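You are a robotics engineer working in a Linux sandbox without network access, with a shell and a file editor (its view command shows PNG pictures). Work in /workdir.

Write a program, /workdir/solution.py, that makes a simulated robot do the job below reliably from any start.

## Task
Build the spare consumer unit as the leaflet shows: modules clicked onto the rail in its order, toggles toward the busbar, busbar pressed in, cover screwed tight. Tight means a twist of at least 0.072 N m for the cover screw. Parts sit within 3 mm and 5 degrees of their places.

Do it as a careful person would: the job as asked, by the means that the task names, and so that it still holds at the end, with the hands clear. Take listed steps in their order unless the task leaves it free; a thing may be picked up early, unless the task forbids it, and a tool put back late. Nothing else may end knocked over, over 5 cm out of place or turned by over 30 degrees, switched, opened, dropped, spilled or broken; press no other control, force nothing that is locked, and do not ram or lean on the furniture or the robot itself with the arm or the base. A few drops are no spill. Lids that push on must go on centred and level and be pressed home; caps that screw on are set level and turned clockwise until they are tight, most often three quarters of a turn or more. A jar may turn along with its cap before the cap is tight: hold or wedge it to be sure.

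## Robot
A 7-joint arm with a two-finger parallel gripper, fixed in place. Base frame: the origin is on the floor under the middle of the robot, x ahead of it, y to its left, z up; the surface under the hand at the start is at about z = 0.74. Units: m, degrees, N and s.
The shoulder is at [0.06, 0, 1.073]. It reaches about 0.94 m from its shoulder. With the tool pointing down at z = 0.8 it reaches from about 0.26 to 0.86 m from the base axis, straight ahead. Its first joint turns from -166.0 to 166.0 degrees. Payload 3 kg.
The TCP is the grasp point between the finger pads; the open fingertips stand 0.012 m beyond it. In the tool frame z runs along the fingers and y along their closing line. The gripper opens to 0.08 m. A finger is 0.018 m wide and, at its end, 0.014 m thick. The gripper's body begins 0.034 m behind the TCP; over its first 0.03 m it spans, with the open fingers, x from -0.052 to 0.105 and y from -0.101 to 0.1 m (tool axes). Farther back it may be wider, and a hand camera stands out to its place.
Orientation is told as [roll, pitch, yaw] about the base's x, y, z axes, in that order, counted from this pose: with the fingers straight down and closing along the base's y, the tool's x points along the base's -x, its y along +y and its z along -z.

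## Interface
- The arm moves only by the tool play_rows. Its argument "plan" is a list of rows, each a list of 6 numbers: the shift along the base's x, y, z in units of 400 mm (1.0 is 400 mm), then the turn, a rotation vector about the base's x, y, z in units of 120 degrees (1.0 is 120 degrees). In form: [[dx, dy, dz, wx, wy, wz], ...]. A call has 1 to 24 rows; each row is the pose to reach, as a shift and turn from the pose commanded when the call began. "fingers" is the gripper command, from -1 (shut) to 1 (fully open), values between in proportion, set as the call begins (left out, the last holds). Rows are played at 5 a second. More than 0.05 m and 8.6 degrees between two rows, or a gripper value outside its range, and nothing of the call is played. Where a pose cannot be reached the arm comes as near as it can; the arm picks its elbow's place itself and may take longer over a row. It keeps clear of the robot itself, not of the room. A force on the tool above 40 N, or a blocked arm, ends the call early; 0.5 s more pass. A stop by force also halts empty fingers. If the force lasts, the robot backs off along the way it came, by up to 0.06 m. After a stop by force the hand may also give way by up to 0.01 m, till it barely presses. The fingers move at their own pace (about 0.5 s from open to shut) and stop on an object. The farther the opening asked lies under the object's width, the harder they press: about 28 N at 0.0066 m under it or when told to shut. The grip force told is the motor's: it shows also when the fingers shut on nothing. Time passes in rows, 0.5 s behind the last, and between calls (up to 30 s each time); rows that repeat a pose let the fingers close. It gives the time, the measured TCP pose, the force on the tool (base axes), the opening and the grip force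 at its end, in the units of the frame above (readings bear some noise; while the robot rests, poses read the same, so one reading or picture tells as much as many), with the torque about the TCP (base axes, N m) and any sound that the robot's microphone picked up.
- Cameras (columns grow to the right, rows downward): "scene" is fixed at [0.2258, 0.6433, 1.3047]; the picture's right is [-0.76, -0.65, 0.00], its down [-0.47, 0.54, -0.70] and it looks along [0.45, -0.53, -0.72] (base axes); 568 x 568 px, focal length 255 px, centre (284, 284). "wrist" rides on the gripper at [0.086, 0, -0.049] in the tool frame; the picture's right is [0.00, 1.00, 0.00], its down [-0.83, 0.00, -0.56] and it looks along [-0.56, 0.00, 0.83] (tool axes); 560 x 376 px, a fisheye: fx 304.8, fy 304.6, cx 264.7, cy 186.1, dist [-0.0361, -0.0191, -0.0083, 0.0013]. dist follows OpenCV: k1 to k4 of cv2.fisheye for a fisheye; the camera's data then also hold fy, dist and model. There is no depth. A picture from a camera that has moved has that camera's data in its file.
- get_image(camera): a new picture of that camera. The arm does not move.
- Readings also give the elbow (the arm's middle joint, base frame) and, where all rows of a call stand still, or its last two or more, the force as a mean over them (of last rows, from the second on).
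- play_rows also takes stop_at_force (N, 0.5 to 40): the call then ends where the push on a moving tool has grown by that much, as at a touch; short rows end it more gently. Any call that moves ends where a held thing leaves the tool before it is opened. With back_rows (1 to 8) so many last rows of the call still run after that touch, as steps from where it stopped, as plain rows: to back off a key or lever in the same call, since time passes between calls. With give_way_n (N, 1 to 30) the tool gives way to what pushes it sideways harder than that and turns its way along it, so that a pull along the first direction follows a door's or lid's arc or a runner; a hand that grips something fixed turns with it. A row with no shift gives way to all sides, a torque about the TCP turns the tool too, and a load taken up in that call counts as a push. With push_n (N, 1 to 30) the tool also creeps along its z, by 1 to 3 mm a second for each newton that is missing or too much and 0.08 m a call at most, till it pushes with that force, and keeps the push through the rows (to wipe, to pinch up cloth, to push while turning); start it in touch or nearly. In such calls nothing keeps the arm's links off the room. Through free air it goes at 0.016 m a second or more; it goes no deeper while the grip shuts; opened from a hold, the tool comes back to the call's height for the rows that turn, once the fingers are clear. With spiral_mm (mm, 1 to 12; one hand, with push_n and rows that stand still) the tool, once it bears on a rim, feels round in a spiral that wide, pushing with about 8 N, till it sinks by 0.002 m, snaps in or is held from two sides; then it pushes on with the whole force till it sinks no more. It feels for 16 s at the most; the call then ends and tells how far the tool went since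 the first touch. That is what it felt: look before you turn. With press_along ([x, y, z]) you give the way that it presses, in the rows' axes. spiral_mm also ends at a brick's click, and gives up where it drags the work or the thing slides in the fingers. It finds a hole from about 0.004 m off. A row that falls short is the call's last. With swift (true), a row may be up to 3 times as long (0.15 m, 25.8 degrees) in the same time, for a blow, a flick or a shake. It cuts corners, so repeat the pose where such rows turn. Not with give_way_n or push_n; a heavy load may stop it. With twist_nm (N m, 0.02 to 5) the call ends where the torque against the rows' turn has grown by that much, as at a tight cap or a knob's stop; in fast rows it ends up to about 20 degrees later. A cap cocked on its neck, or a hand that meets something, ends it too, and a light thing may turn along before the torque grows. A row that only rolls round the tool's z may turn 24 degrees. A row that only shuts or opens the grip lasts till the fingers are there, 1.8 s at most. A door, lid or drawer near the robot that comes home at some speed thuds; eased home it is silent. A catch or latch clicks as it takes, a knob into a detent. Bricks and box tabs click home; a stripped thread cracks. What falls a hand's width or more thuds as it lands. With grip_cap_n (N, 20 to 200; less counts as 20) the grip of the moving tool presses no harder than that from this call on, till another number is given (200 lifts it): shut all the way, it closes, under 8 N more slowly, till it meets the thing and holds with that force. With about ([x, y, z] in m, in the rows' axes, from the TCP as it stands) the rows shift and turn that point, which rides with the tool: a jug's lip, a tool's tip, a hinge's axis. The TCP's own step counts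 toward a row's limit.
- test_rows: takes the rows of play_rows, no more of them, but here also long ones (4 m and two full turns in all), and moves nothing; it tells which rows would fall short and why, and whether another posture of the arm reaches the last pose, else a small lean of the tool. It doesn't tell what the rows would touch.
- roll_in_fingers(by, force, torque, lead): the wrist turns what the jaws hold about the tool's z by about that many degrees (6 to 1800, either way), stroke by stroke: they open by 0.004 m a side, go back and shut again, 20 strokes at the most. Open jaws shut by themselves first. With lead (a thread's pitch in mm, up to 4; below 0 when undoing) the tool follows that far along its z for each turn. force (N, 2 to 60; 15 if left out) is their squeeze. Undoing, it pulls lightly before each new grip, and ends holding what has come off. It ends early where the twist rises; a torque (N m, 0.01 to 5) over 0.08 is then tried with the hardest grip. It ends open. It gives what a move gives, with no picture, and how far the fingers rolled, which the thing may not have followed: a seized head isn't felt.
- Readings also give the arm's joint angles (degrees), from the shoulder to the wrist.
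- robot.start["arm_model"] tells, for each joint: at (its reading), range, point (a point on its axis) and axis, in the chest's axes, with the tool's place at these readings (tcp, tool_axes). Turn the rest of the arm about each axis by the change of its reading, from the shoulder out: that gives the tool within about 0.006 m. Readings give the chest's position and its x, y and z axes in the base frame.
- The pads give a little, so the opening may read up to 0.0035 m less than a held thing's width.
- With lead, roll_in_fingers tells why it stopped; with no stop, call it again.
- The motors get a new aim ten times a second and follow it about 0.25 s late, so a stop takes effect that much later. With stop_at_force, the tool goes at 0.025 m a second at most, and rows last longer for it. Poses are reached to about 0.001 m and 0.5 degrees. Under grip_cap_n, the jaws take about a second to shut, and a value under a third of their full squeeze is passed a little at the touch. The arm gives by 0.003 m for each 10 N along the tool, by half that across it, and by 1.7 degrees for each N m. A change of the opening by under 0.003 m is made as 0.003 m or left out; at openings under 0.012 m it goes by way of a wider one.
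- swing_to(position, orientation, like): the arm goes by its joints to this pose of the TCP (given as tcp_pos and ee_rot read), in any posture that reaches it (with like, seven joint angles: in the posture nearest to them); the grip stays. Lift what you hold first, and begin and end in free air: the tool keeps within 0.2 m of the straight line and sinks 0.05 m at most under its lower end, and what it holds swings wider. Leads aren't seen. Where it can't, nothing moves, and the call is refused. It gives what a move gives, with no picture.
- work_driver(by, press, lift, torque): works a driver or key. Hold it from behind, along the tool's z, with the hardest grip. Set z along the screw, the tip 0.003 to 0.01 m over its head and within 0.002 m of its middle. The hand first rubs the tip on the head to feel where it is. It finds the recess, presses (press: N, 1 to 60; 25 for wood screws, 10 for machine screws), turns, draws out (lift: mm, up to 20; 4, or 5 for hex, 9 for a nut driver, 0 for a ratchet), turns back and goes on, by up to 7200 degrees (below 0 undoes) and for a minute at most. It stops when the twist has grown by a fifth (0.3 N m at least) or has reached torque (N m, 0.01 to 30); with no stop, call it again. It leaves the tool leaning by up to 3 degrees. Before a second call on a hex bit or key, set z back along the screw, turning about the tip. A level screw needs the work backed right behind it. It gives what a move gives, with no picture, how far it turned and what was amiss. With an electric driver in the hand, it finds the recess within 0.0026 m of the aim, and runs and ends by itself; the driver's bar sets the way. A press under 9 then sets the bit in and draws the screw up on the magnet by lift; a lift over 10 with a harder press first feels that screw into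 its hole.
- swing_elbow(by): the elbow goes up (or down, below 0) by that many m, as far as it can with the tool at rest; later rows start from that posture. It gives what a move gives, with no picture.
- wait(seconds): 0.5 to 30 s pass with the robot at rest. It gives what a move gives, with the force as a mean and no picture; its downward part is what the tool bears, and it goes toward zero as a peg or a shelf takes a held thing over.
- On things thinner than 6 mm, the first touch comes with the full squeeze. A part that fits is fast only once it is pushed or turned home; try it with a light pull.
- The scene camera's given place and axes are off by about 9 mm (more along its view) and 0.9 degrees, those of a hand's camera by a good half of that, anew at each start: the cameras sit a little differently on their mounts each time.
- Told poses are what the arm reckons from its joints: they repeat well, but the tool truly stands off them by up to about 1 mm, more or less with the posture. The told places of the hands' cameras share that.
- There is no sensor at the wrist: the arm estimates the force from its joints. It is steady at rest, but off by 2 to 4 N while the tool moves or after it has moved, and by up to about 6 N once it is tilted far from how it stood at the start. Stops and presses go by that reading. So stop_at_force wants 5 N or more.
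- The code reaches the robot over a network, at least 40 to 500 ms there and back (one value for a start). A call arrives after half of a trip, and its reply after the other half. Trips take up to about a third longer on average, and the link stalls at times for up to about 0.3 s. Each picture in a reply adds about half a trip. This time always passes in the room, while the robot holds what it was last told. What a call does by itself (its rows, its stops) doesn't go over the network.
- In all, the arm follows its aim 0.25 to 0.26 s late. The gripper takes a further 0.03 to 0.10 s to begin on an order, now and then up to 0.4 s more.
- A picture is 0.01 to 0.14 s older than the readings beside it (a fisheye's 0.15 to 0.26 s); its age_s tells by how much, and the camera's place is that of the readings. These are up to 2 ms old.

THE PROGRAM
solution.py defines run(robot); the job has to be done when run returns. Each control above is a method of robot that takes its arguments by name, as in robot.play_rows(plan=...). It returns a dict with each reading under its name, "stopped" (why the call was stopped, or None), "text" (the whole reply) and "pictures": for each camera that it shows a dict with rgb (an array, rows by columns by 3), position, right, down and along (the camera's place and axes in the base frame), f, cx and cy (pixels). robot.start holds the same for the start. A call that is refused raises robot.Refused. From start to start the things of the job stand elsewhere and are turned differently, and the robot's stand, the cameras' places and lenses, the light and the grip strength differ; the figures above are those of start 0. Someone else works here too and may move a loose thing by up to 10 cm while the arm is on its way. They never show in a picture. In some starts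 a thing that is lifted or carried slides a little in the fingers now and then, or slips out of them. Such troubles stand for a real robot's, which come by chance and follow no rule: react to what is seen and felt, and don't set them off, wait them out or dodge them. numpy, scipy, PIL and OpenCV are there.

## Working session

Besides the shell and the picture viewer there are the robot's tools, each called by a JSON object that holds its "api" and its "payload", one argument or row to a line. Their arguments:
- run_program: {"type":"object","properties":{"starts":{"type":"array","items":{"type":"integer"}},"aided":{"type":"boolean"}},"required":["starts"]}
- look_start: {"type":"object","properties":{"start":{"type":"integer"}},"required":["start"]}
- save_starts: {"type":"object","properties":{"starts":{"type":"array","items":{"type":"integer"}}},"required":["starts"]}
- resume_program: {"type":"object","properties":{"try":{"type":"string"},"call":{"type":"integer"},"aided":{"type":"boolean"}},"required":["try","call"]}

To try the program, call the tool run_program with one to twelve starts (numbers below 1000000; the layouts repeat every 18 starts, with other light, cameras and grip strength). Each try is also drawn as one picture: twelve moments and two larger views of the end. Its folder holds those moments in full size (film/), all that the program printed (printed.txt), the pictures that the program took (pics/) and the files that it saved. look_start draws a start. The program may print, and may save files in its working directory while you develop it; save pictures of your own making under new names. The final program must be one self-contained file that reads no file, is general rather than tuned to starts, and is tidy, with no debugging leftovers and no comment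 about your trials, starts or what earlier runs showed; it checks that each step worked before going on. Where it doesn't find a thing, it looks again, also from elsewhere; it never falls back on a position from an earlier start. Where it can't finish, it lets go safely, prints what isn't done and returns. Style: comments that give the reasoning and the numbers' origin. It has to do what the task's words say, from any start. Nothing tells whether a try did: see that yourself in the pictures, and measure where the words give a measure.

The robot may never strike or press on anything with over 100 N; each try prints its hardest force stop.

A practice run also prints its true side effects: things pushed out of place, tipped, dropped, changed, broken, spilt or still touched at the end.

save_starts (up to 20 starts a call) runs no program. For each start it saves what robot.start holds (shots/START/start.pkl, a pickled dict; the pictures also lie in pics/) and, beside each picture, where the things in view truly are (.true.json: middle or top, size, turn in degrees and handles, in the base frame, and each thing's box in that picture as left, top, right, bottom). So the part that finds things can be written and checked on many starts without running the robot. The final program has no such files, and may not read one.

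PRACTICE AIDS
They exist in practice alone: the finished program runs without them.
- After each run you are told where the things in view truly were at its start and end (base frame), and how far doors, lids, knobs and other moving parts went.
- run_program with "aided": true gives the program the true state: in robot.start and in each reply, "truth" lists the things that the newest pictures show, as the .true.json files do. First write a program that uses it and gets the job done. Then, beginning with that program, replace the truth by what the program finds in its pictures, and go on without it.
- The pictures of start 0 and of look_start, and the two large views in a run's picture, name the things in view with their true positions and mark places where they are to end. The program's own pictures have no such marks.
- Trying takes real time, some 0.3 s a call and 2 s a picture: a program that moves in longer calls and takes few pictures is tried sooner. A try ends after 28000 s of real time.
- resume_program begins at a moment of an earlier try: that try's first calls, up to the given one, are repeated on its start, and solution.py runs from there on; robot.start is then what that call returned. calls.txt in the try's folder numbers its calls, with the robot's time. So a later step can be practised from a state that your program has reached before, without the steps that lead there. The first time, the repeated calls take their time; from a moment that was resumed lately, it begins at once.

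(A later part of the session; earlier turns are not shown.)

```bash
cd /workdir && cat src/e_plan.py
```

```text
# ---------------------------------------------------------------------------- room for the hand

class Relief:
    """The height of the highest thing over each square mm of the board frame. What is
    clear of it can also come straight down to there and leave straight up."""

    CORNER, SIZE = np.array([-0.4, -0.75]), np.array([900, 1500])

    def __init__(self, things, frame):
        self.frame = frame
        heights = np.full(self.SIZE, BENCH, np.float32)
        boxes = [carry(inverse(frame) @ thing.pose, list(itertools.product(*hull)))
                 for thing in things for hull in thing.shape.slices]
        for corners in sorted(boxes, key=lambda c: c[:, 2].max()):
            footprint = cv2.convexHull(np.int32((corners[:, :2] - self.CORNER)[:, ::-1] / MM * 16))
            cv2.fillConvexPoly(heights, footprint, float(corners[:, 2].max()), shift=4)
        self.widened = {0: heights}
        self.holes = [carry(thing.pose, hole[[0, 1, 3]]) for thing in things for hole in thing.shape.holes]

    def widen(self, margin):
        if margin not in self.widened:
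            self.widened[margin] = cv2.dilate(self.widened[0], disc(2 * margin + 1))
        return self.widened[margin]

    def under(self, points, margin=0):
        """The greatest height within a margin (mm) of each point of the board frame."""
        cells = np.clip((points[..., :2] - self.CORNER) / MM + 0.5, 0, self.SIZE - 1).astype(np.int32)
        return self.widen(margin)[cells[..., 0], cells[..., 1]]

    def clearance(self, poses, points, margin):
        """For each pose: how high over all things a cloud of points stays that rides on it."""
        local = np.float32(inverse(self.frame) @ np.reshape(poses, (-1, 4, 4)))
        if len(local) > 500:  # in parts, to spare memory
            return np.concatenate([self.clearance(part, points, margin) for part in np.array_split(poses, len(local) // 250)])
        spots = np.float32(points) @ local[:, :3, :3].transpose(0, 2, 1) + local[:, None, :3, 3]
        return (spots[..., 2] - self.under(spots, margin)).min(1)


def swept(profile, ys, step):
    """Points round a profile in the tool's x and z, at each of the ys (mm)."""
    profile = np.array(profile, float)
    ring = np.vstack([np.linspace(a, b, int(np.ceil(np.linalg.norm(b - a) / step)), endpoint=False)
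                      for a, b in zip(profile, np.roll(profile, -1, 0))])
    return np.array([(x, y, z) for x, z in ring for y in ys]) * MM


# The hand, from the task's figures: its tapered body, the camera's cube on its stalk, the
# box on the other side, and the wrist.
FINGERTIP = 12.3 * MM
HAND = np.vstack([
    swept([(-24, -34), (24, -34), (32, -70), (32, -104), (-32, -104), (-32, -70)], np.linspace(-101, 101, 27), 9),
    swept([(70, -52), (84, -43), (100, -52), (107, -64), (100, -85), (30, -105), (30, -85)], np.linspace(-21, 21, 6), 9),
    swept([(-53, -45), (-28, -45), (-28, -104), (-53, -104)], np.linspace(-21, 21, 6), 9),
    swept([(-48, -104), (48, -104), (55, -260), (-55, -260)], np.linspace(-45, 45, 7), 16)])
FINGER = np.vstack([swept([(-9, 12.3), (9, 12.3), (9, -6), (-9, -6)], np.linspace(0, 14, 6), 3),
                    swept([(-10.5, -6), (10.5, -6), (10.5, -20), (-10.5, -20)], (0, 7, 14, 17, 20), 4),
                    swept([(-10.5, -20), (10.5, -20), (10.5, -36), (-10.5, -36)], (5, 12, 19, 23, 27), 4)])
# The forearm and the joints behind the wrist are taken as a row of balls.
BALL = 0.075 * unit(np.array(list(itertools.product((-1, -0.5, 0, 0.5, 1), (-1, -0.5, 0, 0.5, 1), (-1, -0.2)))))


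def fingers(opening):
    one = FINGER + opening / 2 * Y
    return np.vstack([one, one * (1, -1, 1)])


def between_pads(opening):
    """Where nothing but the part may stand, lest it be gripped too: from 3 mm inside the fingers' ends."""
    return np.array([(x, y, FINGERTIP - 3 * MM) for x in (-4 * MM, 4 * MM) for y in np.arange(-opening / 2, opening / 2, 2 * MM)])


def forearm_room(joints, relief, angles):
    """How high over all things the forearm stays in each posture. Near the wrist it bulges
    out to one side, along the sixth joint's axis."""
    _, axes, points = joints.forward(np.radians(angles))
    elbow, wrist = points[:, 3], points[:, 5]
    middles = [wrist + (elbow - wrist) * part + aside * axes[:, 5]
               for part, aside in ((0, 0), (0, 0.06), (0.2, 0.04), (0.4, 0))]
    balls = carry(inverse(relief.frame), np.stack(middles, 1))[:, :, None] + BALL
    return (balls[..., 2] - relief.under(balls, 15)).min((1, 2))


def arm_ease(joints, relief, tools):
    """Joints.solve's ease, but -1 also where the forearm would meet something. In a hard pose
    the arm may well hold its elbow lower than the model does."""
    angles, ease = joints.solve(tools)
    return np.where(forearm_room(joints, relief, angles) > 0.04 * (ease <= HARD), ease, -1.0)


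# ---------------------------------------------------------------------------- grips

# tool: the tool's pose in the part's frame; room: how far each finger stands off before it
# shuts; cost: how much less sure the grip is than the part's best one; mounts: whether the
# part can be put in its place with it; rough: whether it may turn any way in the pads.
Grip = collections.namedtuple("Grip", "tool width room cost mounts rough", defaults=[False])


def both_ways(at, down, closing, width, room, cost, mounts=False):
    """The two grips with the TCP at a point and the fingers along down (mm)."""
    return [Grip(pose(np.array(at) * MM, np.column_stack([np.cross(y, down), y, down])),
                 width * MM, room * MM, cost, mounts) for y in (closing, -closing)]


def sin_cos(degrees):
    return np.sin(np.radians(degrees)), np.cos(np.radians(degrees))


def module_grips(shape):
    """A module is longer than the jaws open, so it is mostly taken by the ends of its nose.
    Leaning fingers turn a lying module upright, or reach a far one."""
    half = float(shape.high[1] / MM)
    grips = []
    for lean in (0, 12, 24, 35, 45, 55, 65, 75, 90):
        s, c = sin_cos(lean)
        height = 44.1 + 2 + 12.3 * c + 9 * s  # the finger's lowest corner clears the shoulder
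        insets = [0] * (lean < 50) + [half] * (lean > 20) + [half - 8] * (lean > 20 and half > 12)
        for side, inset in itertools.product(BOTH if lean else (1,), insets):
            # The fingers are wider than a module, so they keep 2 mm away from its neighbour.
            grips += both_ways((0, -side * inset + 2 * (lean < 20), height), (0, side * s, -c), X, 44.8, 6,
                               0.3 * (inset == half), mounts=lean < 20)
    for lean in (0, -20, 20, -35, 35, -50, 50):  # by the nose's sides, to move it only
        s, c = sin_cos(lean)
        grips += both_ways((0, 0, 56), (s, 0, -c), Y, 2 * half, 5, 0.3)
    for side, lean in itertools.product(BOTH, (0, -20, 20)):  # lying, from notch to nose
        s, c = sin_cos(lean)
        grips += both_ways((4, -side * (half - 1), 36.6), (s, side * c, 0), Z, 62.8, 5, 0.5)
    return grips


def busbar_grips():
    """By the ends of its tab. The fingers' end faces just clear the bar, and when they lean,
    the ground that it lies on. Leaning most, they get only half of the tab, so they go nearest."""
    grips = []
    for lean, side in itertools.product((0, 15, 25, 40, 45, 50, 55, 78, 90), BOTH):
        s, c = sin_cos(lean)
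        x = 3.5 - 9 * c if lean > 20 else 0
        z = (17.3 if 30 < lean < 60 else 18.3) + (9 * s if x - 9 * c > -4.2 else (x + 4.2) * s / c)
        grips += both_ways((side * (x - 12.3 * s), 0, z + 12.3 * c), (side * s, 0, -c), Y, 27.8, 6, 0, mounts=lean < 55)
    # Lying, from its back to its prongs' tips, to move it only. Of a leaning finger, the part
    # that is lower than the prongs lies 5 mm behind the middle of its end.
    for side, (lean, y) in itertools.product(BOTH, [(0, 0), *itertools.product((0, -30, 30), (-27, 27, -45, 45))]):
        s, c = sin_cos(lean)
        width = 16.8 if y else 25.8
        grips += both_ways((side * (3.5 - 12.3 * c - 9 * abs(s)), y + 5 * np.sign(lean) - 12.3 * s, width / 2),
                           (side * c, s, 0), Z, width, 5, 1 + abs(y) / 40 + abs(lean) / 10)
    return grips


def cover_grips():
    return [grip for side, lean in itertools.product(BOTH, (0, -15, 15)) for s, c in [sin_cos(lean)]
            for grip in both_ways((46 * side, 0, 40.2 + 12.3 * c + 9 * abs(s)), (0, s, -c), X, 11.4, 8,
                                  abs(lean) / 10, mounts=True)]


def screw_grips():
    """By the head, which comes 2.5 mm inside the fingers' ends and as far inside their
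    corners, so that leaning fingers reach it on the ground. Leaning by 50 degrees there, the
    most that the hand allows, they have to lean by 31 degrees to hold it upright."""
    grips = both_ways((0, 0, 8.8), -Z, X, 8.4, 4, 0, mounts=True)
    for lean, x in itertools.product((31, 41, 56, 81, 106, 130, 155), (-6.2, 0, 6.2)):
        s, c = sin_cos(lean)
        grips += both_ways((0, x * c + 9.8 * s, -2 - x * s + 9.8 * c), (0, -s, -c), X, 8.4, 4,
                           0.5 * (lean > 31), mounts=lean < 45)
    return grips


def driver_grips():
    """By the handle, so near to its butt that this can swing in between the fingers; by the
    handle's neck or, at a pinch, by the shank to move it only."""
    places = ((175, 32.5, (57, 72, 87), 0), (135, 28.5, (60, 87, 115), 1), (116, 25.5, (60, 87, 115), 2),
              (92, 5.4, (87, 110), 6))
    return [grip for z, width, leans, cost in places for lean, room in itertools.product(leans, (6, 3))
            for s, c in [sin_cos(lean)] for up in [1 if width > 6 else 5]
            for grip in both_ways((0, up * s, z + up * c), (0, -s, -c), X, width, room, cost + (room < 6), lean == 57)]


class Part(Thing):
    """A loose thing with its grips and its place in the unit (base's frame). It is the same
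    again when turned about its z by any of spins."""

    def __init__(self, name, shape, place, grips, spins=(0,)):
        super().__init__(name, shape)
        self.place, self.grips, self.spins = place, grips, spins
        self.home = None  # where it lay when it was first taken
        self.mounted, self.tight = False, False
        self.failures = []  # the tool's poses at which something went wrong with it
        # True edge fits have merits from 0.33 up, false ones up to 0.15. A screw's silhouette
        # gives 0.7 or more, other marks up to 0.6.
        self.least_merit = 0.65 if shape is SCREW else 0.2

    def spun(self, where):
        return [where @ turn(Z, spin) for spin in self.spins]


# slide: for a move that only drags the part, how far the fingers go and which way.
Move = collections.namedtuple("Move", "part start grip goal final cost slide", defaults=[None])


class Planner:
    """Finds the cheapest way to bring a part to its place, by one grip or by way of
    free places on the bench where it is put down and taken anew."""

    def __init__(self, joints, part, others, frame):
        self.joints, self.part, self.others, self.frame = joints, part, others, frame
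        self.relief = Relief(others, frame)
        self.onward = 0.0  # what first_move found to be left to pay by way of the best stop

    def strain(self, tools):
        """What the arm's posture adds to the cost of each pose, and each failure there before."""
        parts = np.array_split(tools, 1 + len(tools) // 1000)
        ease = np.concatenate([arm_ease(self.joints, self.relief, part) for part in parts])
        costs = np.where(ease > 4, np.maximum(0, 20 - ease) ** 2 / 50 + 5 * (ease <= HARD), np.inf)
        for failed in self.part.failures:
            costs += 2 * (np.abs((tools - failed) * (1, 1, 1, 10)).max((1, 2)) < 0.15)  # 9 degrees, 15 mm
        return costs

    def costs(self, poses, grips=None):
        """For each of the part's poses and each grip: its cost, or infinity."""
        relief, grips = self.relief, grips or self.part.grips
        tools = np.reshape(poses, (-1, 1, 4, 4)) @ np.array([grip.tool for grip in grips])
        tilt = np.degrees(np.arccos(np.clip(-tools[..., 2, 2], -1, 1)))
        costs = np.where((tilt < 76) & (np.abs(tools[..., 2, 1]) < 0.4), (tilt / 50) ** 2, np.inf)
        for k, grip in enumerate(grips):
            tips, between = (cloud(grip.width + 2 * grip.room) for cloud in (fingers, between_pads))
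            # Cloud, margin beside it (mm) and under it, and the cost of having less.
            for cloud, beside, below, cost in ((tips, 1, 0.2 * MM, np.inf), (between, 0, 0, np.inf), (HAND, 5, 1.5 * MM, np.inf),
                                               (tips, 5, 0, 1), (HAND, 15, 6 * MM, 1)):
                live = np.flatnonzero(np.isfinite(costs[:, k]))
                costs[live, k] += np.where(relief.clearance(tools[live, k], cloud, beside) > below, 0, cost)
            costs[:, k] += grip.cost
        live = np.isfinite(costs)
        if live.any():
            costs[live] += self.strain(tools[live])
        return costs

    def free_places(self, keep_off=None, rests=None):
        """Resting poses on the roomiest flat spots of board and bench that the arm reaches
        well, away from a point that is to be cleared."""
        relief, shape = self.relief, self.part.shape
        spots = grid(0.6, 0.01)
        x0, x1, y0, y1 = BENCH_TOP
        inside = np.minimum.reduce([spots[:, 0] - x0, x1 - spots[:, 0], spots[:, 1] - y0, y1 - spots[:, 1]])
        reach = np.linalg.norm((carry(self.frame, spots) - self.joints.points[0])[:, :2], axis=1)
        spots = spots[(inside > 0.05) & (reach > 0.33) & (reach < 0.74)]
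        if keep_off is not None:
            spots = spots[np.linalg.norm((carry(self.frame, spots) - keep_off)[:, :2], axis=1) > 0.17]
        spots[:, 2] = ground_under(carry(self.frame, spots), self.frame)
        # Roomy is far from the things that stand high, and from any step.
        cells = np.int32((spots[:, :2] - relief.CORNER) / MM).T
        heights = relief.widen(0)
        to_high, to_step = (cv2.distanceTransform(np.uint8(free), cv2.DIST_L2, 3)[cells[0], cells[1]] for free in
                            (heights < 25 * MM, relief.widen(1) == heights))
        roominess = np.where(to_step > 14, np.minimum(to_high, 130) + 2 * np.minimum(to_step, 50), -1)
        places = []
        for _ in range(16):
            best = roominess.argmax()
            if roominess[best] < 0:
                break
            roominess[np.linalg.norm(spots - spots[best], axis=1) < 0.06] = -1
            for rotation, yaw in itertools.product(rests or shape.rests, range(0, 360, 30)):
                place = pose(spots[best]) @ turn(Z, yaw) @ lowered(shape, rotation)
                points = carry(place, shape.skin[::2])
                level = spots[best, 2]
                if relief.under(points, 5).max() < level + MM and relief.under(points).min() > level - MM \
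                        and points[:, 0].min() > x0 + 0.01 and np.abs(points[:, 1]).max() < y1 - 0.01:
                    places.append(self.frame @ place)
        return places

    def ladders(self):
        """A lying busbar has to be turned by 90 degrees, but at the unit the hand can lean by only
        25 with ease. So on its way it may lean on the board's edge like a ladder, prongs down."""
        places, tilt = [], 28
        s, c = sin_cos(tilt)
        for side, y in itertools.product(BOTH, np.arange(-0.35, 0.36, 0.05)) if self.part.shape is BUSBAR else ():
            edge = (BOARD.low if side > 0 else BOARD.high)[0]
            place = self.frame @ shift(edge - side * (4.7 * MM - BENCH * s) / c, y, BENCH) @ turn(Y, side * tilt)
            if all(t.distance(carry(place, BUSBAR.edges[::9])).min() > 0.012 for t in self.others if t.shape is not BOARD):
                places.append(place)
        return places

    def enters_part(self, where, grip):
        """Whether the open fingers would come down on the part itself, as they may on a tilted one."""
        tips = carry(grip.tool, fingers(grip.width + 2 * grip.room)[::2])
        return any(self.part.shape.distance(tips + lift * where[2, :3]).min() < 0 for lift in np.arange(0, 0.02, 0.002))

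    def first_move(self, goals, stops=()):
        """The first move of the cheapest way to one of the goals, or None; without goals, it
        ends on one of the stops. Each putting down costs 3, each metre carried to it 2."""
        part = self.part
        starts, places = part.spun(part.pose), [*goals, *stops]
        taking = self.costs(starts)
        for start, grip in np.argwhere(np.isfinite(taking)) if not part.shape.round else ():
            taking[start, grip] += 6 * self.enters_part(starts[start], part.grips[grip])
        if not places or not np.isfinite(taking).any():
            return None
        costs = self.costs(places)
        costs[:len(goals), [not grip.mounts for grip in part.grips]] = np.inf
        away = np.array([np.linalg.norm(place[:3, 3] - starts[0][:3, 3]) for place in places])
        left = np.r_[np.zeros(len(goals)), np.full(len(stops), np.inf)]
        for _ in range(3):
            by_grip = (costs + left[:, None]).min(0)
            left = np.minimum(left, (costs + by_grip).min(1) + 3 + 2 * away)
        if not goals:  # where it is easily taken again
            left = costs.min(1) + 2 * away
        self.onward = left[len(goals):].min(initial=np.inf)
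        total = taking.min(0) + costs + left[:, None]
        place, grip = np.unravel_index(total.argmin(), total.shape)
        if np.isfinite(total.min()):
            return Move(part, starts[taking[:, grip].argmin()], part.grips[grip], places[place],
                        bool(place < len(goals)), total.min())
        return None

    def hand_turns(self, step, pitches, rolls):
        """Orientations of the tool, upright and leaning either way, and the cost of each one's lean."""
        angles = list(itertools.product(range(0, 360, step), *([0, *leans, *np.negative(leans)] for leans in (pitches, rolls))))
        return (np.array([self.frame @ tool_pose((0, 0, 0), yaw, pitch) @ turn(X, roll) for yaw, pitch, roll in angles]),
                np.abs(angles) @ (0, 1 / 30, 1 / 10))

    def screw_pinches(self):
        """(tool, opening, cost) with the fingers just over the ground and the head between them."""
        part = self.part
        tips, head = fingers(25 * MM), carry(part.pose, -2 * MM * Z)
        ground = self.frame[2, 3] + self.relief.under(carry(inverse(self.frame) @ part.pose, SCREW_RINGS)).min()
        ground = max(ground, carry(part.pose, SCREW_RINGS)[:, 2].min() - 2 * MM)
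        for tool, cost in zip(*self.hand_turns(10, (2, 4, 7, 12, 16, 20, 25, 30, 36), (2.5, 5, 10))):
            sunk = (tips @ tool[2, :3]).min()
            skew = abs(tool[:3, 1] @ part.pose[:3, 2])  # best held across or end to end
            for along in (0, -3, 3, -6, 6, -7.5, 7.5, -9, 9):
                at = part.middle + along * MM * tool[:3, 0]
                at = at + (ground + 0.5 * MM - sunk - at[2]) / tool[2, 2] * tool[:3, 2]
                x, _, z = np.abs((head - at) @ tool[:3, :3]) / MM
                if x < 10 and z < 12:
                    yield pose(at, tool[:3, :3]), 25, \
                        cost + 3 * skew * np.sqrt(1 - skew ** 2) + max(0, x - 5) / 2 + max(0, z - 9)

    def face_pinches(self, relief):
        """(tool, opening, cost) with the pads within 35 degrees of two opposite faces, whose middle is
        in theirs, or near their ends or corners. They come up to 3 mm higher where the relief asks it."""
        part, shape = self.part, self.part.shape
        turns, costs = self.hand_turns(15, (15, 30, 45), (8, 16))
        depths, cells = np.arange(1, 72) * MM, collections.defaultdict(list)
        for point, normal in zip(shape.skin, shape.normals):
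            solid = depths[shape.distance(point - np.outer(depths, normal)) < 0]
            width = solid.max(initial=MM)
            middle = point - normal * width / 2
            if width < min(69, 1.5 * len(solid)) * MM:
                cells[(*np.round(middle / (5 * shape.step)), *np.round(np.abs(normal) * 2))].append((middle, normal, width))
        for middles, normals, widths in (zip(*cell) for cell in cells.values()):
            middle = np.mean(middles, 0)
            skews = np.degrees(np.arccos(np.minimum(np.abs(turns[:, :3, 1] @ part.pose[:3, :3] @ normals[0]), 1)))
            centred = pose(carry(part.pose, middle) - self.frame[:3, 3]) @ turns[skews < 35]
            odds = (costs + skews / 15)[skews < 35] + np.linalg.norm(middle - shape.middle) / (25 * MM)
            for (x, z, cost), room in itertools.product(((0, 0, 0), (0, 7, 1), (-7, 7, 2), (7, 7, 2)), (12, 24)):
                tools, opening = centred @ shift(x * MM, 0, -z * MM), min(80, 4 * round((max(widths) / MM + room) / 4))
                lifts = np.maximum(0, 0.6 - relief.clearance(tools, fingers(opening * MM), 1) / MM)
                tools[:, 2, 3] += lifts * MM
                yield from zip(tools[lifts < 3], itertools.repeat(opening), (odds + cost + lifts / 3)[lifts < 3])

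    def pinch(self):
        """For a part in a tight spot or an odd pose: a move to a free place with any pose of the
        hand that gets some of it between the pads, however it then turns in them. Or None."""
        part, screw = self.part, self.part.shape is SCREW
        relief = self.relief if screw else Relief([*self.others, part], self.frame)
        options = list(self.screw_pinches() if screw else self.face_pinches(relief))
        if not options:
            return None
        tools, openings, costs = map(np.array, zip(*options))
        for opening in set(openings):
            live = np.flatnonzero(openings == opening)
            costs[live[self.relief.clearance(tools[live], between_pads(opening * MM), 0) < 0]] = np.inf
        for body, beside, below, cost in ((False, 1, 0.2 * MM, np.inf), (True, 1, MM, np.inf), (False, 3, 0, 1),
                                          (True, 3, 2 * MM, 2), (True, 6, 3 * MM, 1), (True, 12, 6 * MM, 1)):
            for opening in set(openings):
                live, cloud = np.flatnonzero(np.isfinite(costs) & (openings == opening)), fingers(opening * MM)
                costs[live] += np.where(relief.clearance(tools[live], HAND if body else cloud, beside) > below, 0, cost)
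        best = np.argsort(costs)[:600]
        costs = costs[best] + self.strain(tools[best])
        if not np.isfinite(costs.min()):
            return None
        best = best[costs.argmin()]
        grip = Grip(inverse(part.pose) @ tools[best], (openings[best] - 6) * MM, 3 * MM, 0, False, rough=True)
        goal = self.landing(grip)
        return None if goal is None else Move(part, part.pose, grip, goal, False, 4 + costs.min())

    def landing(self, grip):
        """Where to let a pinched part go: on a free place, with the hand leant so that the part is
        near to a pose in which it rests, and will be easily taken from that. Or None."""
        part, shape, options = self.part, self.part.shape, []
        tips = carry(grip.tool, fingers(grip.width + 2 * grip.room))
        for pitch, roll in itertools.product(range(-45, 46, 15), (0, -22, 22)):
            held = tool_pose((0, 0, 0), 0, pitch) @ turn(X, roll) @ inverse(pose(rotation=grip.tool[:3, :3]))
            tilts = [min(np.linalg.norm(held[2, :3] - spun[2, :3]) for spun in part.spun(rest)) for rest in shape.rests]
            drop = max(0, -carry(lowered(shape, held), tips)[:, 2].min())
            options.append((2 * min(tilts) + 0.6 * tilts[0] + drop / (20 * MM) + abs(pitch) / 150 + abs(roll) / 60, held, drop))
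        for _, held, drop in sorted(options, key=lambda option: option[0])[:4]:
            places = np.reshape(self.free_places(part.middle, [held]), (-1, 4, 4))
            if len(places):
                costs = self.costs(shift(z=drop + 2 * MM) @ places, [grip])[:, 0] + np.minimum(self.costs(places).min(1), 10) \
                    + 4 * np.linalg.norm(places[:, :3, 3] - part.middle, axis=1)
                if np.isfinite(costs.min()):
                    return shift(z=drop + 2 * MM) @ places[costs.argmin()]
        return None

    def come_to_rest(self, where):
        """The part as it would lie if it were let go there."""
        shape = self.part.shape
        up = max((where[:3, :3] @ spun[2, :3] for rest in shape.rests for spun in self.part.spun(rest)), key=lambda v: v[2])
        where = nudged(where, np.r_[0, 0, 0, unit(np.cross(up, Z)) * np.arccos(min(1, up[2]))], carry(where, shape.middle))
        return shift(z=-self.relief.clearance(where, shape.edges, 0)[0]) @ where

    def ways_out(self):
        """(steps, goal) for each of eight directions: the steps by which the part has to slide before
        there is a good grip for it. After the first step, a fair pinch will do."""
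        there = copy.copy(self)
        there.part, shape, start = copy.copy(self.part), self.part.shape, self.part.pose
        for step in filter(np.any, grid(0.015, 0.015, *self.frame[:3, :2].T)):
            for count in range(1, 12):
                place = pose(step * count) @ start
                x, y, _ = carry(inverse(self.frame) @ place, shape.middle)
                passed = np.vstack([carry(place, shape.edges[::3]) - step * back + 2 * MM * Z for back in np.arange(0, 0.9, 0.1)])
                if x < BENCH_TOP[0] + 0.03 or abs(y) > BENCH_TOP[3] - 0.05 \
                        or min(thing.distance(passed).min() for thing in self.others) < -MM:
                    break
                there.part.pose = goal = self.come_to_rest(place)
                if there.part.middle[2] < self.part.middle[2] + 0.008 and (  # else it is partly under an edge
                        self.costs(there.part.spun(goal)[::3]).min() < 4
                        or count == 1 and (pinch := there.pinch()) and pinch.cost < 12):
                    yield np.outer(range(1, count + 1), step), goal
                    break

    def drag(self):
        """For a part that the open fingers can't get round: a move in which the ends of the shut
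        ones press on its top and slide it along. Or None."""
        part, tips, options = self.part, fingers(0), []
        turns, leans = self.hand_turns(30, (10, 18, 26, 34, 42), (8,))
        length = part.pose[:3, :3] @ (part.shape.high - part.shape.low)
        offsets = np.vstack([grid(0.005, 0.005, *self.frame[:3, :2].T) + share * length for share in (0, -0.15, 0.15, -0.3, 0.3)])
        tools = np.vstack([pose(part.middle + at - self.frame[:3, 3]) @ turns @ shift(z=-FINGERTIP) for at in offsets])
        tools[:, 2, 3] -= Relief([part], self.frame).clearance(tools, tips[tips[:, 2] > 0.009], 0)
        costs = np.add.outer(np.linalg.norm(offsets, axis=1) / (15 * MM), leans).ravel()

        def clear(live, moved):
            for cloud in (tips, HAND):
                live = live[self.relief.clearance(pose(moved) @ tools[live], cloud, 2) > 3 * MM]
            return live

        starts = clear(np.argsort(costs), np.zeros(3))[:1000]
        for steps, goal in self.ways_out() if len(starts) else ():
            live = functools.reduce(clear, steps, starts)
            if len(live):
                totals = costs[live] + self.strain(tools[live]) + self.strain(pose(steps[-1]) @ tools[live])
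                grip = Grip(inverse(part.pose) @ tools[live[totals.argmin()]], 0, 0, 0, False)
                options.append(Move(part, part.pose, grip, goal, False, 5 + totals.min() + 20 * np.linalg.norm(steps[-1]), steps[-1]))
        return min((move for move in options if np.isfinite(move.cost)), key=lambda move: move.cost, default=None)


def next_move(joints, part, goals, things, frame, row=()):
    """The next move that brings a part nearer to its goals: of the part itself, or else of one
    of the fewest loose neighbours without which there is room to take it. For a part that has
    fallen into the unit, modules may have to come off the row again, the last one first."""
    def planner(mover, gone=()):
        return Planner(joints, mover, [t for t in things if t is not mover and t not in gone], frame)

    def best(planner, pinching):
        direct = planner.first_move(goals)
        if direct and direct.cost < 3.5:  # no way by a stop costs less
            return direct
        move = planner.first_move(goals, planner.free_places() + planner.ladders() if goals else planner.free_places(part.middle))
        to_beat = (move.cost if move else 1000) - planner.onward
        pinch = pinching and to_beat > 5 and planner.pinch()
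        if pinch and pinch.cost < to_beat:
            move, to_beat = pinch, pinch.cost
        drag = pinching and to_beat > 12 and planner.drag()
        return drag if drag and drag.cost + 5 < to_beat else move

    # A busbar may stand on its tab, from where no grip lays it flat.
    move = part.shape is BUSBAR and part.pose[2, 2] < -0.97 and planner(part).drag()
    if move:
        return move
    near = sorted((t for t in things if t is not part and isinstance(t, Part) and not t.mounted),
                  key=lambda t: t.distance([part.middle])[0])[:5]
    near = [t for t in near if t.distance([part.middle])[0] < 0.2]
    groups = [gone for count in range(5) for gone in itertools.combinations(near, count)]
    # A pinch does a screw no harm. For the other parts it comes second to moving neighbours.
    ways = [*itertools.product((False, True)[part.shape is SCREW:], groups),
            *((True, (*row[::-1][:count + 1], *near)) for count in range(len(row)))]
    for pinching, gone in ways:
        move = best(planner(part, gone), pinching)
        if move and not gone:
            return move
        for mover in map(planner, gone if move else ()):
            move = mover.first_move((), mover.free_places(part.middle)) or pinching and mover.pinch()
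            if move:
                return move
    raise Trouble(f"there is no way to take the {part.name}")
```

```bash
cd /workdir && cat src/g_hand.py && cat dev/hooks.py
```

```text
# ---------------------------------------------------------------------------- taking and putting

TOUCH = 6        # N; the force reading drifts by up to 4 N while the arm moves
# How far a held thing may be off in the tool's frame: the pads centre it and square it up.
HELD = np.array([0.004, 0.0003, 0.004, 0.01, 0.1, 0.01])


def spots(reach_x, reach_y, step):
    """Offsets that fill an ellipse, from its middle outward."""
    offsets = grid(max(reach_x, reach_y), step)[:, :2]
    sizes = np.hypot(*(offsets / (reach_x, reach_y)).T)
    return offsets[np.argsort(sizes, kind="stable")[:np.sum(sizes <= 1)]]


def squared_up(in_hand, planned):
    """A part's pose in the tool's frame once the pads have centred it and turned its faces
    parallel to them, which leaves only its shifts along them and its turn between them."""
    error = in_hand @ inverse(planned)
    return shift(error[0, 3], 0, error[2, 3]) @ turn(Y, np.degrees(rotation_between(planned, in_hand)[1])) @ planned


class Hand:
    """Takes parts, carries them and puts them down."""

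    def __init__(self, bench):
        self.bench, self.arm = bench, bench.arm
        self.move, self.seen = None, None

    def tool_for(self, where):
        """The tool's pose that puts the held part there."""
        return where @ inverse(self.bench.in_hand)

    @property
    def held_pose(self):
        return self.arm.pose @ self.bench.in_hand

    def holds(self):
        """The pads give by up to 3.5 mm, also round a screw's shank."""
        grip = self.move.grip
        least = 1.5 * MM if grip.rough else grip.width - 3.5 * MM
        return least < self.arm.opening < grip.width + 2 * MM and self.arm.reply["finger_force"] > 5

    def check_hold(self):
        if not self.holds():
            raise Trouble(f"the {self.bench.held.name} is not in the fingers")

    def feel(self, goal, force=TOUCH, step=0.003):
        """Goes toward a pose until the tool touches something; tells whether it did. The force
        reading may stop it in free air, so a stop counts only if 2 mm more won't move it."""
        arm, touched = self.arm, False
        way = unit(goal[:3, 3] - arm.aim[:3, 3])
        for _ in range(6):
            stopped = arm.play(arm.line(arm.aim, goal, step), stop_at_force=force)
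            arm.aim = here = arm.pose
            if stopped:
                arm.play([pose(2 * MM * way) @ here] * 2)
                touched = (arm.pose - here)[:3, 3] @ way < 0.8 * MM
                arm.play([arm.pose])
            if self.bench.held:
                self.check_hold()
            if touched or not stopped or (goal - arm.pose)[:3, 3] @ way < 0:
                break
        return touched

    def rise(self, height):
        self.arm.move(shift(z=height) @ self.arm.aim, step=0.015)

    def fetch(self, part, park=False):
        """Brings the part into a grip in which it can be mounted, and tells whether it is so. With
        park, or if modules have to come off the rail for it, it is left on a free place instead."""
        bench, mover, views = self.bench, part, None
        for _ in range(24):
            views = views or bench.locate(mover)
            anchor = bench.frame if part is bench.driver else bench.base.pose
            goals = [] if park else part.spun(anchor @ part.place)
            row = [module for module in bench.modules if module.mounted and bench.in_base(part) and not bench.busbar.mounted]
            move = next_move(self.arm.joints, part, goals, bench.things(), bench.frame, row)
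            park = park or move.part.mounted
            if move.part is not mover:
                mover, views = move.part, None
            elif move.slide is not None:
                self.drag(move)
                views = None
            elif self.take(move, views):
                if move.final:
                    part.place = inverse(anchor) @ move.goal
                    return True
                self.put(move.goal)
                if park and mover is part:
                    return False
                mover, views = part, None
        raise Trouble(f"the {part.name} can't be brought into a good grip")

    def drag(self, move):
        """Slides a part under the shut fingers, which press on it with about 6 N. That is noted
        like a failure, so that it is done another way if it has to be done again."""
        arm, part, start = self.arm, move.part, move.start @ move.grip.tool
        part.failures.append(start)
        arm.grip(0)
        self.bench.travel(shift(z=0.03) @ start)
        if self.feel(shift(z=-0.006) @ start, step=0.003) and arm.pose[2, 3] < start[2, 3] + 4 * MM:
            arm.play([shift(z=-0.002) @ arm.pose] * 2)
            if not arm.play(arm.line(arm.aim, pose(move.slide) @ arm.aim, 0.004), stop_at_force=15):
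                part.pose = move.goal
        arm.aim = arm.pose
        self.rise(0.05)

    def take(self, move, views):
        """Takes the part, unless a last look from just above shows that the plan is stale."""
        bench, arm, part, grip = self.bench, self.arm, move.part, move.grip
        part.pose, self.move = move.start, move
        arm.grip(grip.width + 2 * grip.room)
        try:
            bench.travel(shift(z=0.05) @ part.pose @ grip.tool)
            if forearm_room(arm.joints, Relief(bench.things(), bench.frame), [arm.reply["joint angles"]]) < 0.045:
                raise NoWay("the forearm would come down on something")
        except NoWay:
            part.failures += [part.pose @ grip.tool] * 3
            return False
        views.append(bench.snap())
        if not bench.measure(part, views):
            raise Trouble(f"the {part.name} has moved")
        moved, degrees = part.middle - carry(move.start, part.shape.middle), gap(part.pose, move.start)[1]
        if np.linalg.norm(moved) > 3 * MM or degrees > (10 if part.shape is SCREW else 4) and not grip.rough:
            return False
        if grip.rough:  # there is no room to go anywhere else
            part.pose = move.start
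        self.lower_to(part, grip)
        if part.home is None:
            part.home = part.pose
        arm.grip(0)
        part.mounted = False
        if not self.holds():
            raise Trouble(f"the fingers missed the {part.name}")
        bench.held, bench.in_hand = part, squared_up(inverse(arm.pose) @ part.pose, inverse(grip.tool))
        if not part.shape.round and not grip.rough:
            self.seen = self.sighting(bench.in_hand)
            if self.seen is None:
                self.let_go()
                raise Trouble(f"the {part.name} isn't in the fingers as planned")
        self.rise(0.03)
        self.check_hold()
        return True

    def lower_to(self, part, grip):
        """Brings the open fingers down round a part. The pictures tell heights only to 1.5 mm,
        so fingers that are to come nearer to the ground than that feel for it."""
        bench, arm, tool = self.bench, self.arm, part.pose @ grip.tool
        spare = Relief(bench.things(part), bench.frame).clearance(tool, fingers(arm.opening), 0)[0]
        arm.move(shift(z=0.035) @ tool)
        near = spare < 1.5 * MM
        if self.feel(shift(z=0.005 * near) @ tool, TOUCH + 1, 0.005) \
                or near and self.feel(shift(z=-0.004) @ tool, TOUCH + 1, 0.0015):
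            higher = arm.pose[2, 3] + min(spare, MM) - tool[2, 3]
            if higher > 3 * MM:
                raise Trouble(f"the fingers met something on their way to the {part.name}")
            if near:
                part.pose = shift(z=higher) @ part.pose
            tool = shift(z=higher) @ tool
        arm.settle(tool)

    def sighting(self, guess, view=None):
        """The held part's pose in the tool's frame as a picture shows it, or None."""
        bench = self.bench
        view, others, tool = view or bench.snap(), bench.things(), self.arm.pose
        fits = []
        for tilt in (0, 0, -6, 6, -14, 14, -25, 25):
            trial = bench.held.placed(tool @ turn(Y, tilt) @ guess)
            if fits:  # it isn't where it was
                slide(trial, [view], others, grid(0.012, 0.001, tool[:3, 0], tool[:3, 2]))
            share = fit([trial], [view], others, (8, 6, 4, 3, 2, 2), HELD, tool[:3, :3])
            fits.append((share, inverse(tool) @ trial.pose))
            if fits[0][0] > 0.5:
                break
        merit, seen = max(fits, key=lambda f: f[0])
        return seen if merit > 0.3 else None

    def differ(self, a, b, view):
        """Whether two poses of the held part differ by more than a fit's scatter. A slide along
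        the pads shows in the picture's rows, where that scatter stays under 3 pixels."""
        a, b = (carry(view.tool @ m, self.bench.held.shape.edges) for m in (a, b))
        rows = np.abs(view.project(a) - view.project(b))[view.sees(a), 1]
        return rows.mean() > 3 and np.linalg.norm(a - b, axis=1).mean() > 1.5 * MM

    def inspect(self):
        """Looks whether the part has slid in the fingers, and gives the view. From so near, a fit
        is off by up to 2 mm along the line of sight, but by the same each time: its change counts."""
        bench = self.bench
        self.check_hold()
        view = bench.snap()
        if bench.held.shape.round or self.move.grip.rough:
            return view
        seen = self.sighting(self.seen, view)
        if seen is None:
            raise Trouble(f"it is unclear how the {bench.held.name} sits in the fingers")
        if self.differ(self.seen, seen, view) and self.differ(bench.in_hand, seen, view):
            # A first picture that is further off than that was spoilt, or the part had already moved.
            before = bench.in_hand if self.differ(bench.in_hand, self.seen, view) else self.seen
            bench.in_hand, self.seen = seen @ inverse(before) @ bench.in_hand, seen
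        return view

    def press(self, most):
        """Presses straight down from a touch until something snaps, then eases off. The arm
        springs sideways under load, so the aim gives way to the side force that this makes."""
        arm = self.arm
        snaps, zero = arm.heard["snap"], arm.force
        for depth in [4, 2.5] + [1.5] * 10:
            aside = np.clip((arm.force - zero)[:2], -5, 5) * 0.2 * MM
            arm.play([shift(*aside, -depth * MM) @ arm.aim] * 2)
            if arm.heard["snap"] > snaps or arm.force[2] > most:
                break
        arm.play([arm.pose] * 2)
        return arm.heard["snap"] > snaps

    def touch(self, point, yaw):
        """Feels for a point from above with the shut fingers; gives how much higher it is."""
        tool = tool_pose(point + FINGERTIP * Z, yaw)
        self.arm.grip(0)
        self.bench.travel(shift(z=0.015) @ tool)
        self.feel(shift(z=-0.008) @ tool, step=0.002)
        return self.arm.pose[2, 3] - tool[2, 3]

    def poke(self, point, yaw, most):
        """Presses on a point from above with the shut fingers."""
        if self.touch(point, yaw) > -5 * MM:
            self.press(most)
        self.rise(0.02)

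    def let_go(self, where=None):
        self.bench.held.pose = self.held_pose if where is None else where
        self.arm.grip(self.move.grip.width + 2 * self.move.grip.room)
        self.bench.held = None
        self.rise(0.05)

    def put(self, where, inspect=True):
        """Sets the held part down on a free place."""
        self.bench.travel(shift(z=0.03) @ self.tool_for(where), spare=0.02 * self.move.grip.rough)
        if inspect:
            self.inspect()
        tool = self.tool_for(where)
        self.arm.move(shift(z=0.028) @ tool)
        self.feel(shift(z=-0.015 if self.move.grip.rough else -0.005) @ tool)
        self.let_go(None if self.move.grip.rough else where)

    def set_down_here(self):
        arm = self.arm
        arm.aim = arm.pose
        if self.bench.held and self.holds():
            self.feel(shift(z=self.bench.frame[2, 3] + BENCH - arm.pose[2, 3]) @ arm.pose, step=0.005)
            self.let_go()

    def free(self):
        """After trouble: ends with empty fingers well above the bench. A part that is still
        held is set down; one that has slipped out is looked for."""
        bench, arm, move = self.bench, self.arm, self.move
        arm.play([arm.pose] * 2)
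        arm.aim = arm.pose
        if move:
            move.part.failures.append((move.goal if bench.held and self.holds() else move.start) @ move.grip.tool)
        if bench.held and self.holds():
            planner = Planner(arm.joints, bench.held, bench.things(), bench.frame)
            places = [move.start] + planner.free_places()
            try:
                self.put(places[planner.costs(places, [move.grip]).argmin()], inspect=False)
            except Trouble:
                self.set_down_here()
        lost, last_seen = bench.held, bench.held and bench.held.placed(self.held_pose).middle
        bench.held = self.move = None
        if arm.opening > 2 * MM and arm.reply["finger_force"] > 5:  # they have shut on something unplanned
            arm.grip(arm.opening + 0.008)
        if bench.frame is not None:
            arm.play(arm.line(arm.aim, shift(z=max(0, bench.frame[2, 3] + 0.17 - arm.aim[2, 3])) @ arm.aim, 0.015))
            arm.aim = arm.pose
        if lost:
            bench.search(lost, last_seen)


# ---- development hooks
import pickle, time, sys
_count = [0]
_B = [None]
def _saving_snap(self):
    _B[0] = self
    r = self.arm.listen(self.arm.robot.get_image(camera="wrist")); picture = r["pictures"]["wrist"]
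    if r.get('heard'): log('heard in get_image', r['heard'])
    _count[0] += 1
    p = {k: v for k, v in picture.items() if k != 'rgb'}
    p['jpg'] = cv2.imencode('.jpg', np.asarray(picture['rgb']), [cv2.IMWRITE_JPEG_QUALITY, 98, cv2.IMWRITE_JPEG_SAMPLING_FACTOR, cv2.IMWRITE_JPEG_SAMPLING_FACTOR_444])[1]
    pickle.dump(dict(pic=p, tool=self.arm.pose, opening=self.arm.opening, mount=self.mount.error, white=self.mount.white, base=self.base.pose,
                     clock=self.arm.reply['clock'], leaflet=self.leaflet.pose, board=self.board.pose,
                     held=self.held and (self.loose + self.screws).index(self.held), in_hand=self.in_hand,
                     things=[(t.name, t.pose, t.mounted) for t in self.loose + self.screws]), open(f'v{_count[0]:03d}.pkl', 'wb'))
    view = View(picture, self.arm.pose, self.arm.opening, self.mount); view.number = _count[0]
    return view
Bench.snap = _saving_snap
_logf = open('log.txt', 'w')
def log(*a):
    b = _B[0]
    print(f"[{b.arm.reply['clock']:.0f}s v{_count[0]}]" if b else '', *a, file=_logf, flush=True)
def tell(p, shape=None):
    if p is None: return 'none'
    l = inverse(_B[0].frame) @ p; m = (carry(l, shape.middle) if shape else l[:3, 3]) * 1000
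    return f"({m[0]:.1f},{m[1]:.1f},{m[2]:.1f}) up{np.round(l[2,:3],2).tolist()} yaw{bearing(l[:3,0] if abs(l[2,0])<.7 else l[:3,1]):.1f}"
def telltool(p):
    t = inverse(_B[0].frame) @ p
    return f"({t[0,3]*1e3:.1f},{t[1,3]*1e3:.1f},{t[2,3]*1e3:.1f}) y{wrap(tool_yaw(t)):.0f} p{np.degrees(np.arcsin(t[2,0])):.0f}"
def wrapf(owner, name, after):
    f = getattr(owner, name) if owner else globals()[name]
    def g(*a, **k):
        try: r = f(*a, **k)
        except Trouble as e:
            log(name, 'TROUBLE', e); raise
        try: after(r, *a, **{n: v for n, v in k.items() if n != 'spare'})
        except Exception as e: log('HOOK', name, repr(e))
        return r
    setattr(owner, name, g) if owner else globals().__setitem__(name, g)
def _mv(m, *a):
    log('move', m.part.name, tell(m.start, m.part.shape), telltool(m.start @ m.grip.tool), '->', tell(m.goal, m.part.shape), telltool(m.goal @ m.grip.tool), f'w{m.grip.width*1e3:.0f} cost {m.cost:.1f}', 'FINAL' * m.final)
wrapf(None, 'next_move', _mv)
wrapf(None, 'find', lambda r, t, *a: log('find', t.name, round(r[0], 2), tell(r[1], t.shape)))
_measure = measure
def measure(t, views, *a):
    r = _measure(t, views, *a)
    if len(views) <= 3 and (len(views) >= 2 or r < 0.3) and sys._getframe(1).f_code.co_name != 'rolled_fits': log('  measure', t.name, len(views), round(r, 2), tell(t.pose, t.shape))
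    return r
wrapf(Bench, 'review', lambda r, *a: r and log('gone', [t.name for t in r]))
wrapf(Hand, 'take', lambda r, h, *a: log('take', r, 'w', h.arm.opening))
wrapf(Hand, 'feel', lambda r, h, *a, **k: log('  feel', r, tell(h.held_pose) if h.bench.held else telltool(h.arm.pose), 'F', h.arm.force))
_inspect = Hand.inspect
def _ins(h, *a, **k):
    old = h.bench.in_hand
    try: return _inspect(h, *a, **k)
    finally:
        d = h.bench.in_hand @ inverse(old)
        log('inspect', np.round(d[:3, 3] * 1e3, 1), np.round(np.degrees(rotation_between(old, h.bench.in_hand)), 1))
Hand.inspect = _ins
def _play(r, arm, *a, **k):
    extra = [l for l in arm.reply['text'].split('\n') if not l.startswith(('clock','tcp_pos','ee_rot','force:','ft_torque','gripper_width','finger_force','joint','elbow','chest','mean force')) and 'as much as was asked' not in l and not l.startswith('stops so far')]
    if extra: log('    !', ' / '.join(extra)[:300], 'F', arm.force, 'w', arm.opening, 'q', arm.reply['joint angles'] if 'snap' not in extra[0] else '')
wrapf(Arm, 'play', _play)
wrapf(Arm, 'lift_elbow', _play)
wrapf(Arm, 'move', lambda *a, **k: None)
wrapf(Hand, 'sighting', lambda r, h, *g: r is not None and log('  sighting', np.round((r @ inverse(h.bench.in_hand))[:3, 3] * 1e3, 1), np.round(np.degrees(rotation_between(h.bench.in_hand, r)), 1)))
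wrapf(Hand, 'press', lambda r, h, *a: log('  press', r, tell(h.held_pose) if h.bench.held else telltool(h.arm.pose), 'F', h.arm.force))
def resume(robot, run, n):
    """state of an earlier try at its picture n"""
    start = robot.start
    robot.start = {**pickle.load(open(f"/workdir/shots/{int(run.split('start')[1]) % 18}/start.pkl", 'rb'))}
    arm = Arm(robot); b = Bench(arm); robot.start = start; arm._note(start); arm.aim = arm.pose
    d = pickle.load(open(f'/workdir/runs/{run}/v{n:03d}.pkl', 'rb'))
    b.mount.error = d['mount']; b.mount.white = d['white']; b.base.pose = d['base']; b.board.pose = d.get('board', d['base']); b.leaflet.pose = d['leaflet']
    for t, (nm, p, m) in zip(b.loose + b.screws, d['things']): t.pose, t.mounted = p, m
    _B[0] = b
    return arm, b, Hand(b)
def _reaches(self, goals):
    try: t = self.robot.test_rows(plan=self._rows(goals))["text"]
    except self.robot.Refused as e: t = 'refused ' + str(e)
    if 'every row is in reach' not in t: log('    test', telltool(goals[-1]), t[:200].replace('\n', ' / '), np.round(self.reply['joint angles']).tolist())
    return 'every row is in reach' in t
Arm.reaches = _reaches
wrapf(Hand, 'free', lambda *a: log('freed'))
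wrapf(Bench, 'travel', lambda r, b, *a: (abs(b.arm.reply['joint angles'][4]) > 90 or abs(b.arm.reply['joint angles'][2]) > 60) and log('    posture', np.round(b.arm.reply['joint angles']).tolist()))
for _n in ('mount_module', 'mount_busbar', 'mount_cover', 'set_screw'): wrapf(Job, _n, lambda r, j, *a, n=_n: log('DONE', n, *[t.name for t in a], 'catches', j.arm.catches))
for _n in ('rescue', 'check_catches'): wrapf(Job, _n, lambda *a: None)
wrapf(CloseUps, 'screw', lambda r, c: log('  screw', len(c.patches), round(r[0], 2), tell(r[1], SCREW)))
wrapf(Bench, 'align', lambda r, b, v: log('  align', tell(b.base.pose)))
wrapf(Hand, 'touch', lambda r, *a: log('  touch', round(r * 1e3, 1)))
wrapf(Hand, 'lower_to', lambda r, h, p, g: log('  lowered', tell(p.pose, p.shape), telltool(h.arm.pose)))
_height = Job.height
def _h(j):
    r = _height(j)
    if j.bench.held.shape is SCREW: log('    tip', (carry(inverse(j.bench.base.pose) @ j.hand.held_pose, (0, 0, -.018)) * 1e3).round(1), j.arm.force, j.arm.opening)
    return r
Job.height = _h
wrapf(None, 'find_tip', lambda r, *a: log('  tip', round(r[0], 2), (r[1] * 1e3).round(1)))
wrapf(Screwdriver, 'land', lambda r, s, screw, *a: log('  land', r, 'expected', round((screw.pose[2,3]-s.level-RECESS) * 1e3, 2), 'is', round(s.height() * 1e3, 2), (np.array(a)*1e3).round(1)))
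def _roll(r, s, angles, **k):
    if angles[-1]: log('    roll', round(angles[-1]), r, 'h', round(s.height() * 1e3, 2), 'T', s.arm.reply['ft_torque'][2], 'F', s.arm.force[2], 'w', s.arm.opening, 'q7', s.arm.reply['joint angles'][6], 'lag', round(wrap(tool_yaw(s.arm.pose) - tool_yaw(s.arm.aim)), 1))
wrapf(Screwdriver, 'roll', _roll)
for _n in ('take', 'put_back', 'tighten', 'pivot'): wrapf(Screwdriver, _n, lambda r, s, *a, n=_n: log('DONE driver', n, s.arm.opening, telltool(s.arm.pose)))
wrapf(Screwdriver, 'gauge', lambda *a: None)
wrapf(Screwdriver, 'withdraw', lambda *a: None)
wrapf(Job, 'recover', lambda *a: None)
wrapf(Job, 'return_driver', lambda r, j: log('DONE return', tell(j.bench.driver.pose, DRIVER), 'home', tell(j.bench.driver.home, DRIVER)))
import traceback
_build = Job.build
def _b(j):
    try: _build(j)
    except Exception:
        log(traceback.format_exc()); raise
    finally: print('clock', round(j.arm.reply['clock']), 'cpu', round(time.process_time()), 'heard', dict(j.arm.heard))
Job.build = _b
wrapf(Job, 'peck', lambda r, j, *a: log('  peck', r.round(1), a[1]))
wrapf(Job, 'insert', lambda *a: None)
wrapf(None, 'find_tumbled', lambda r, t, *a: log('tumbled', t.name, round(r[0], 2), tell(r[1], t.shape)))
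_note0 = Arm._note
def _capped(arm, reply):
    if reply['clock'] > CAP[0]: CAP[0] += 100; raise RuntimeError('dev time cap')
    return _note0(arm, reply)
CAP = [3300]
Arm._note = _capped
wrapf(Job, 'mount_next', lambda *a: None)
wrapf(Hand, "drag", lambda r, h, m: log("dragged", np.round(m.slide @ h.bench.frame[:3, :3] * 1e3), tell(m.part.pose, m.part.shape), telltool(h.arm.pose)))
```

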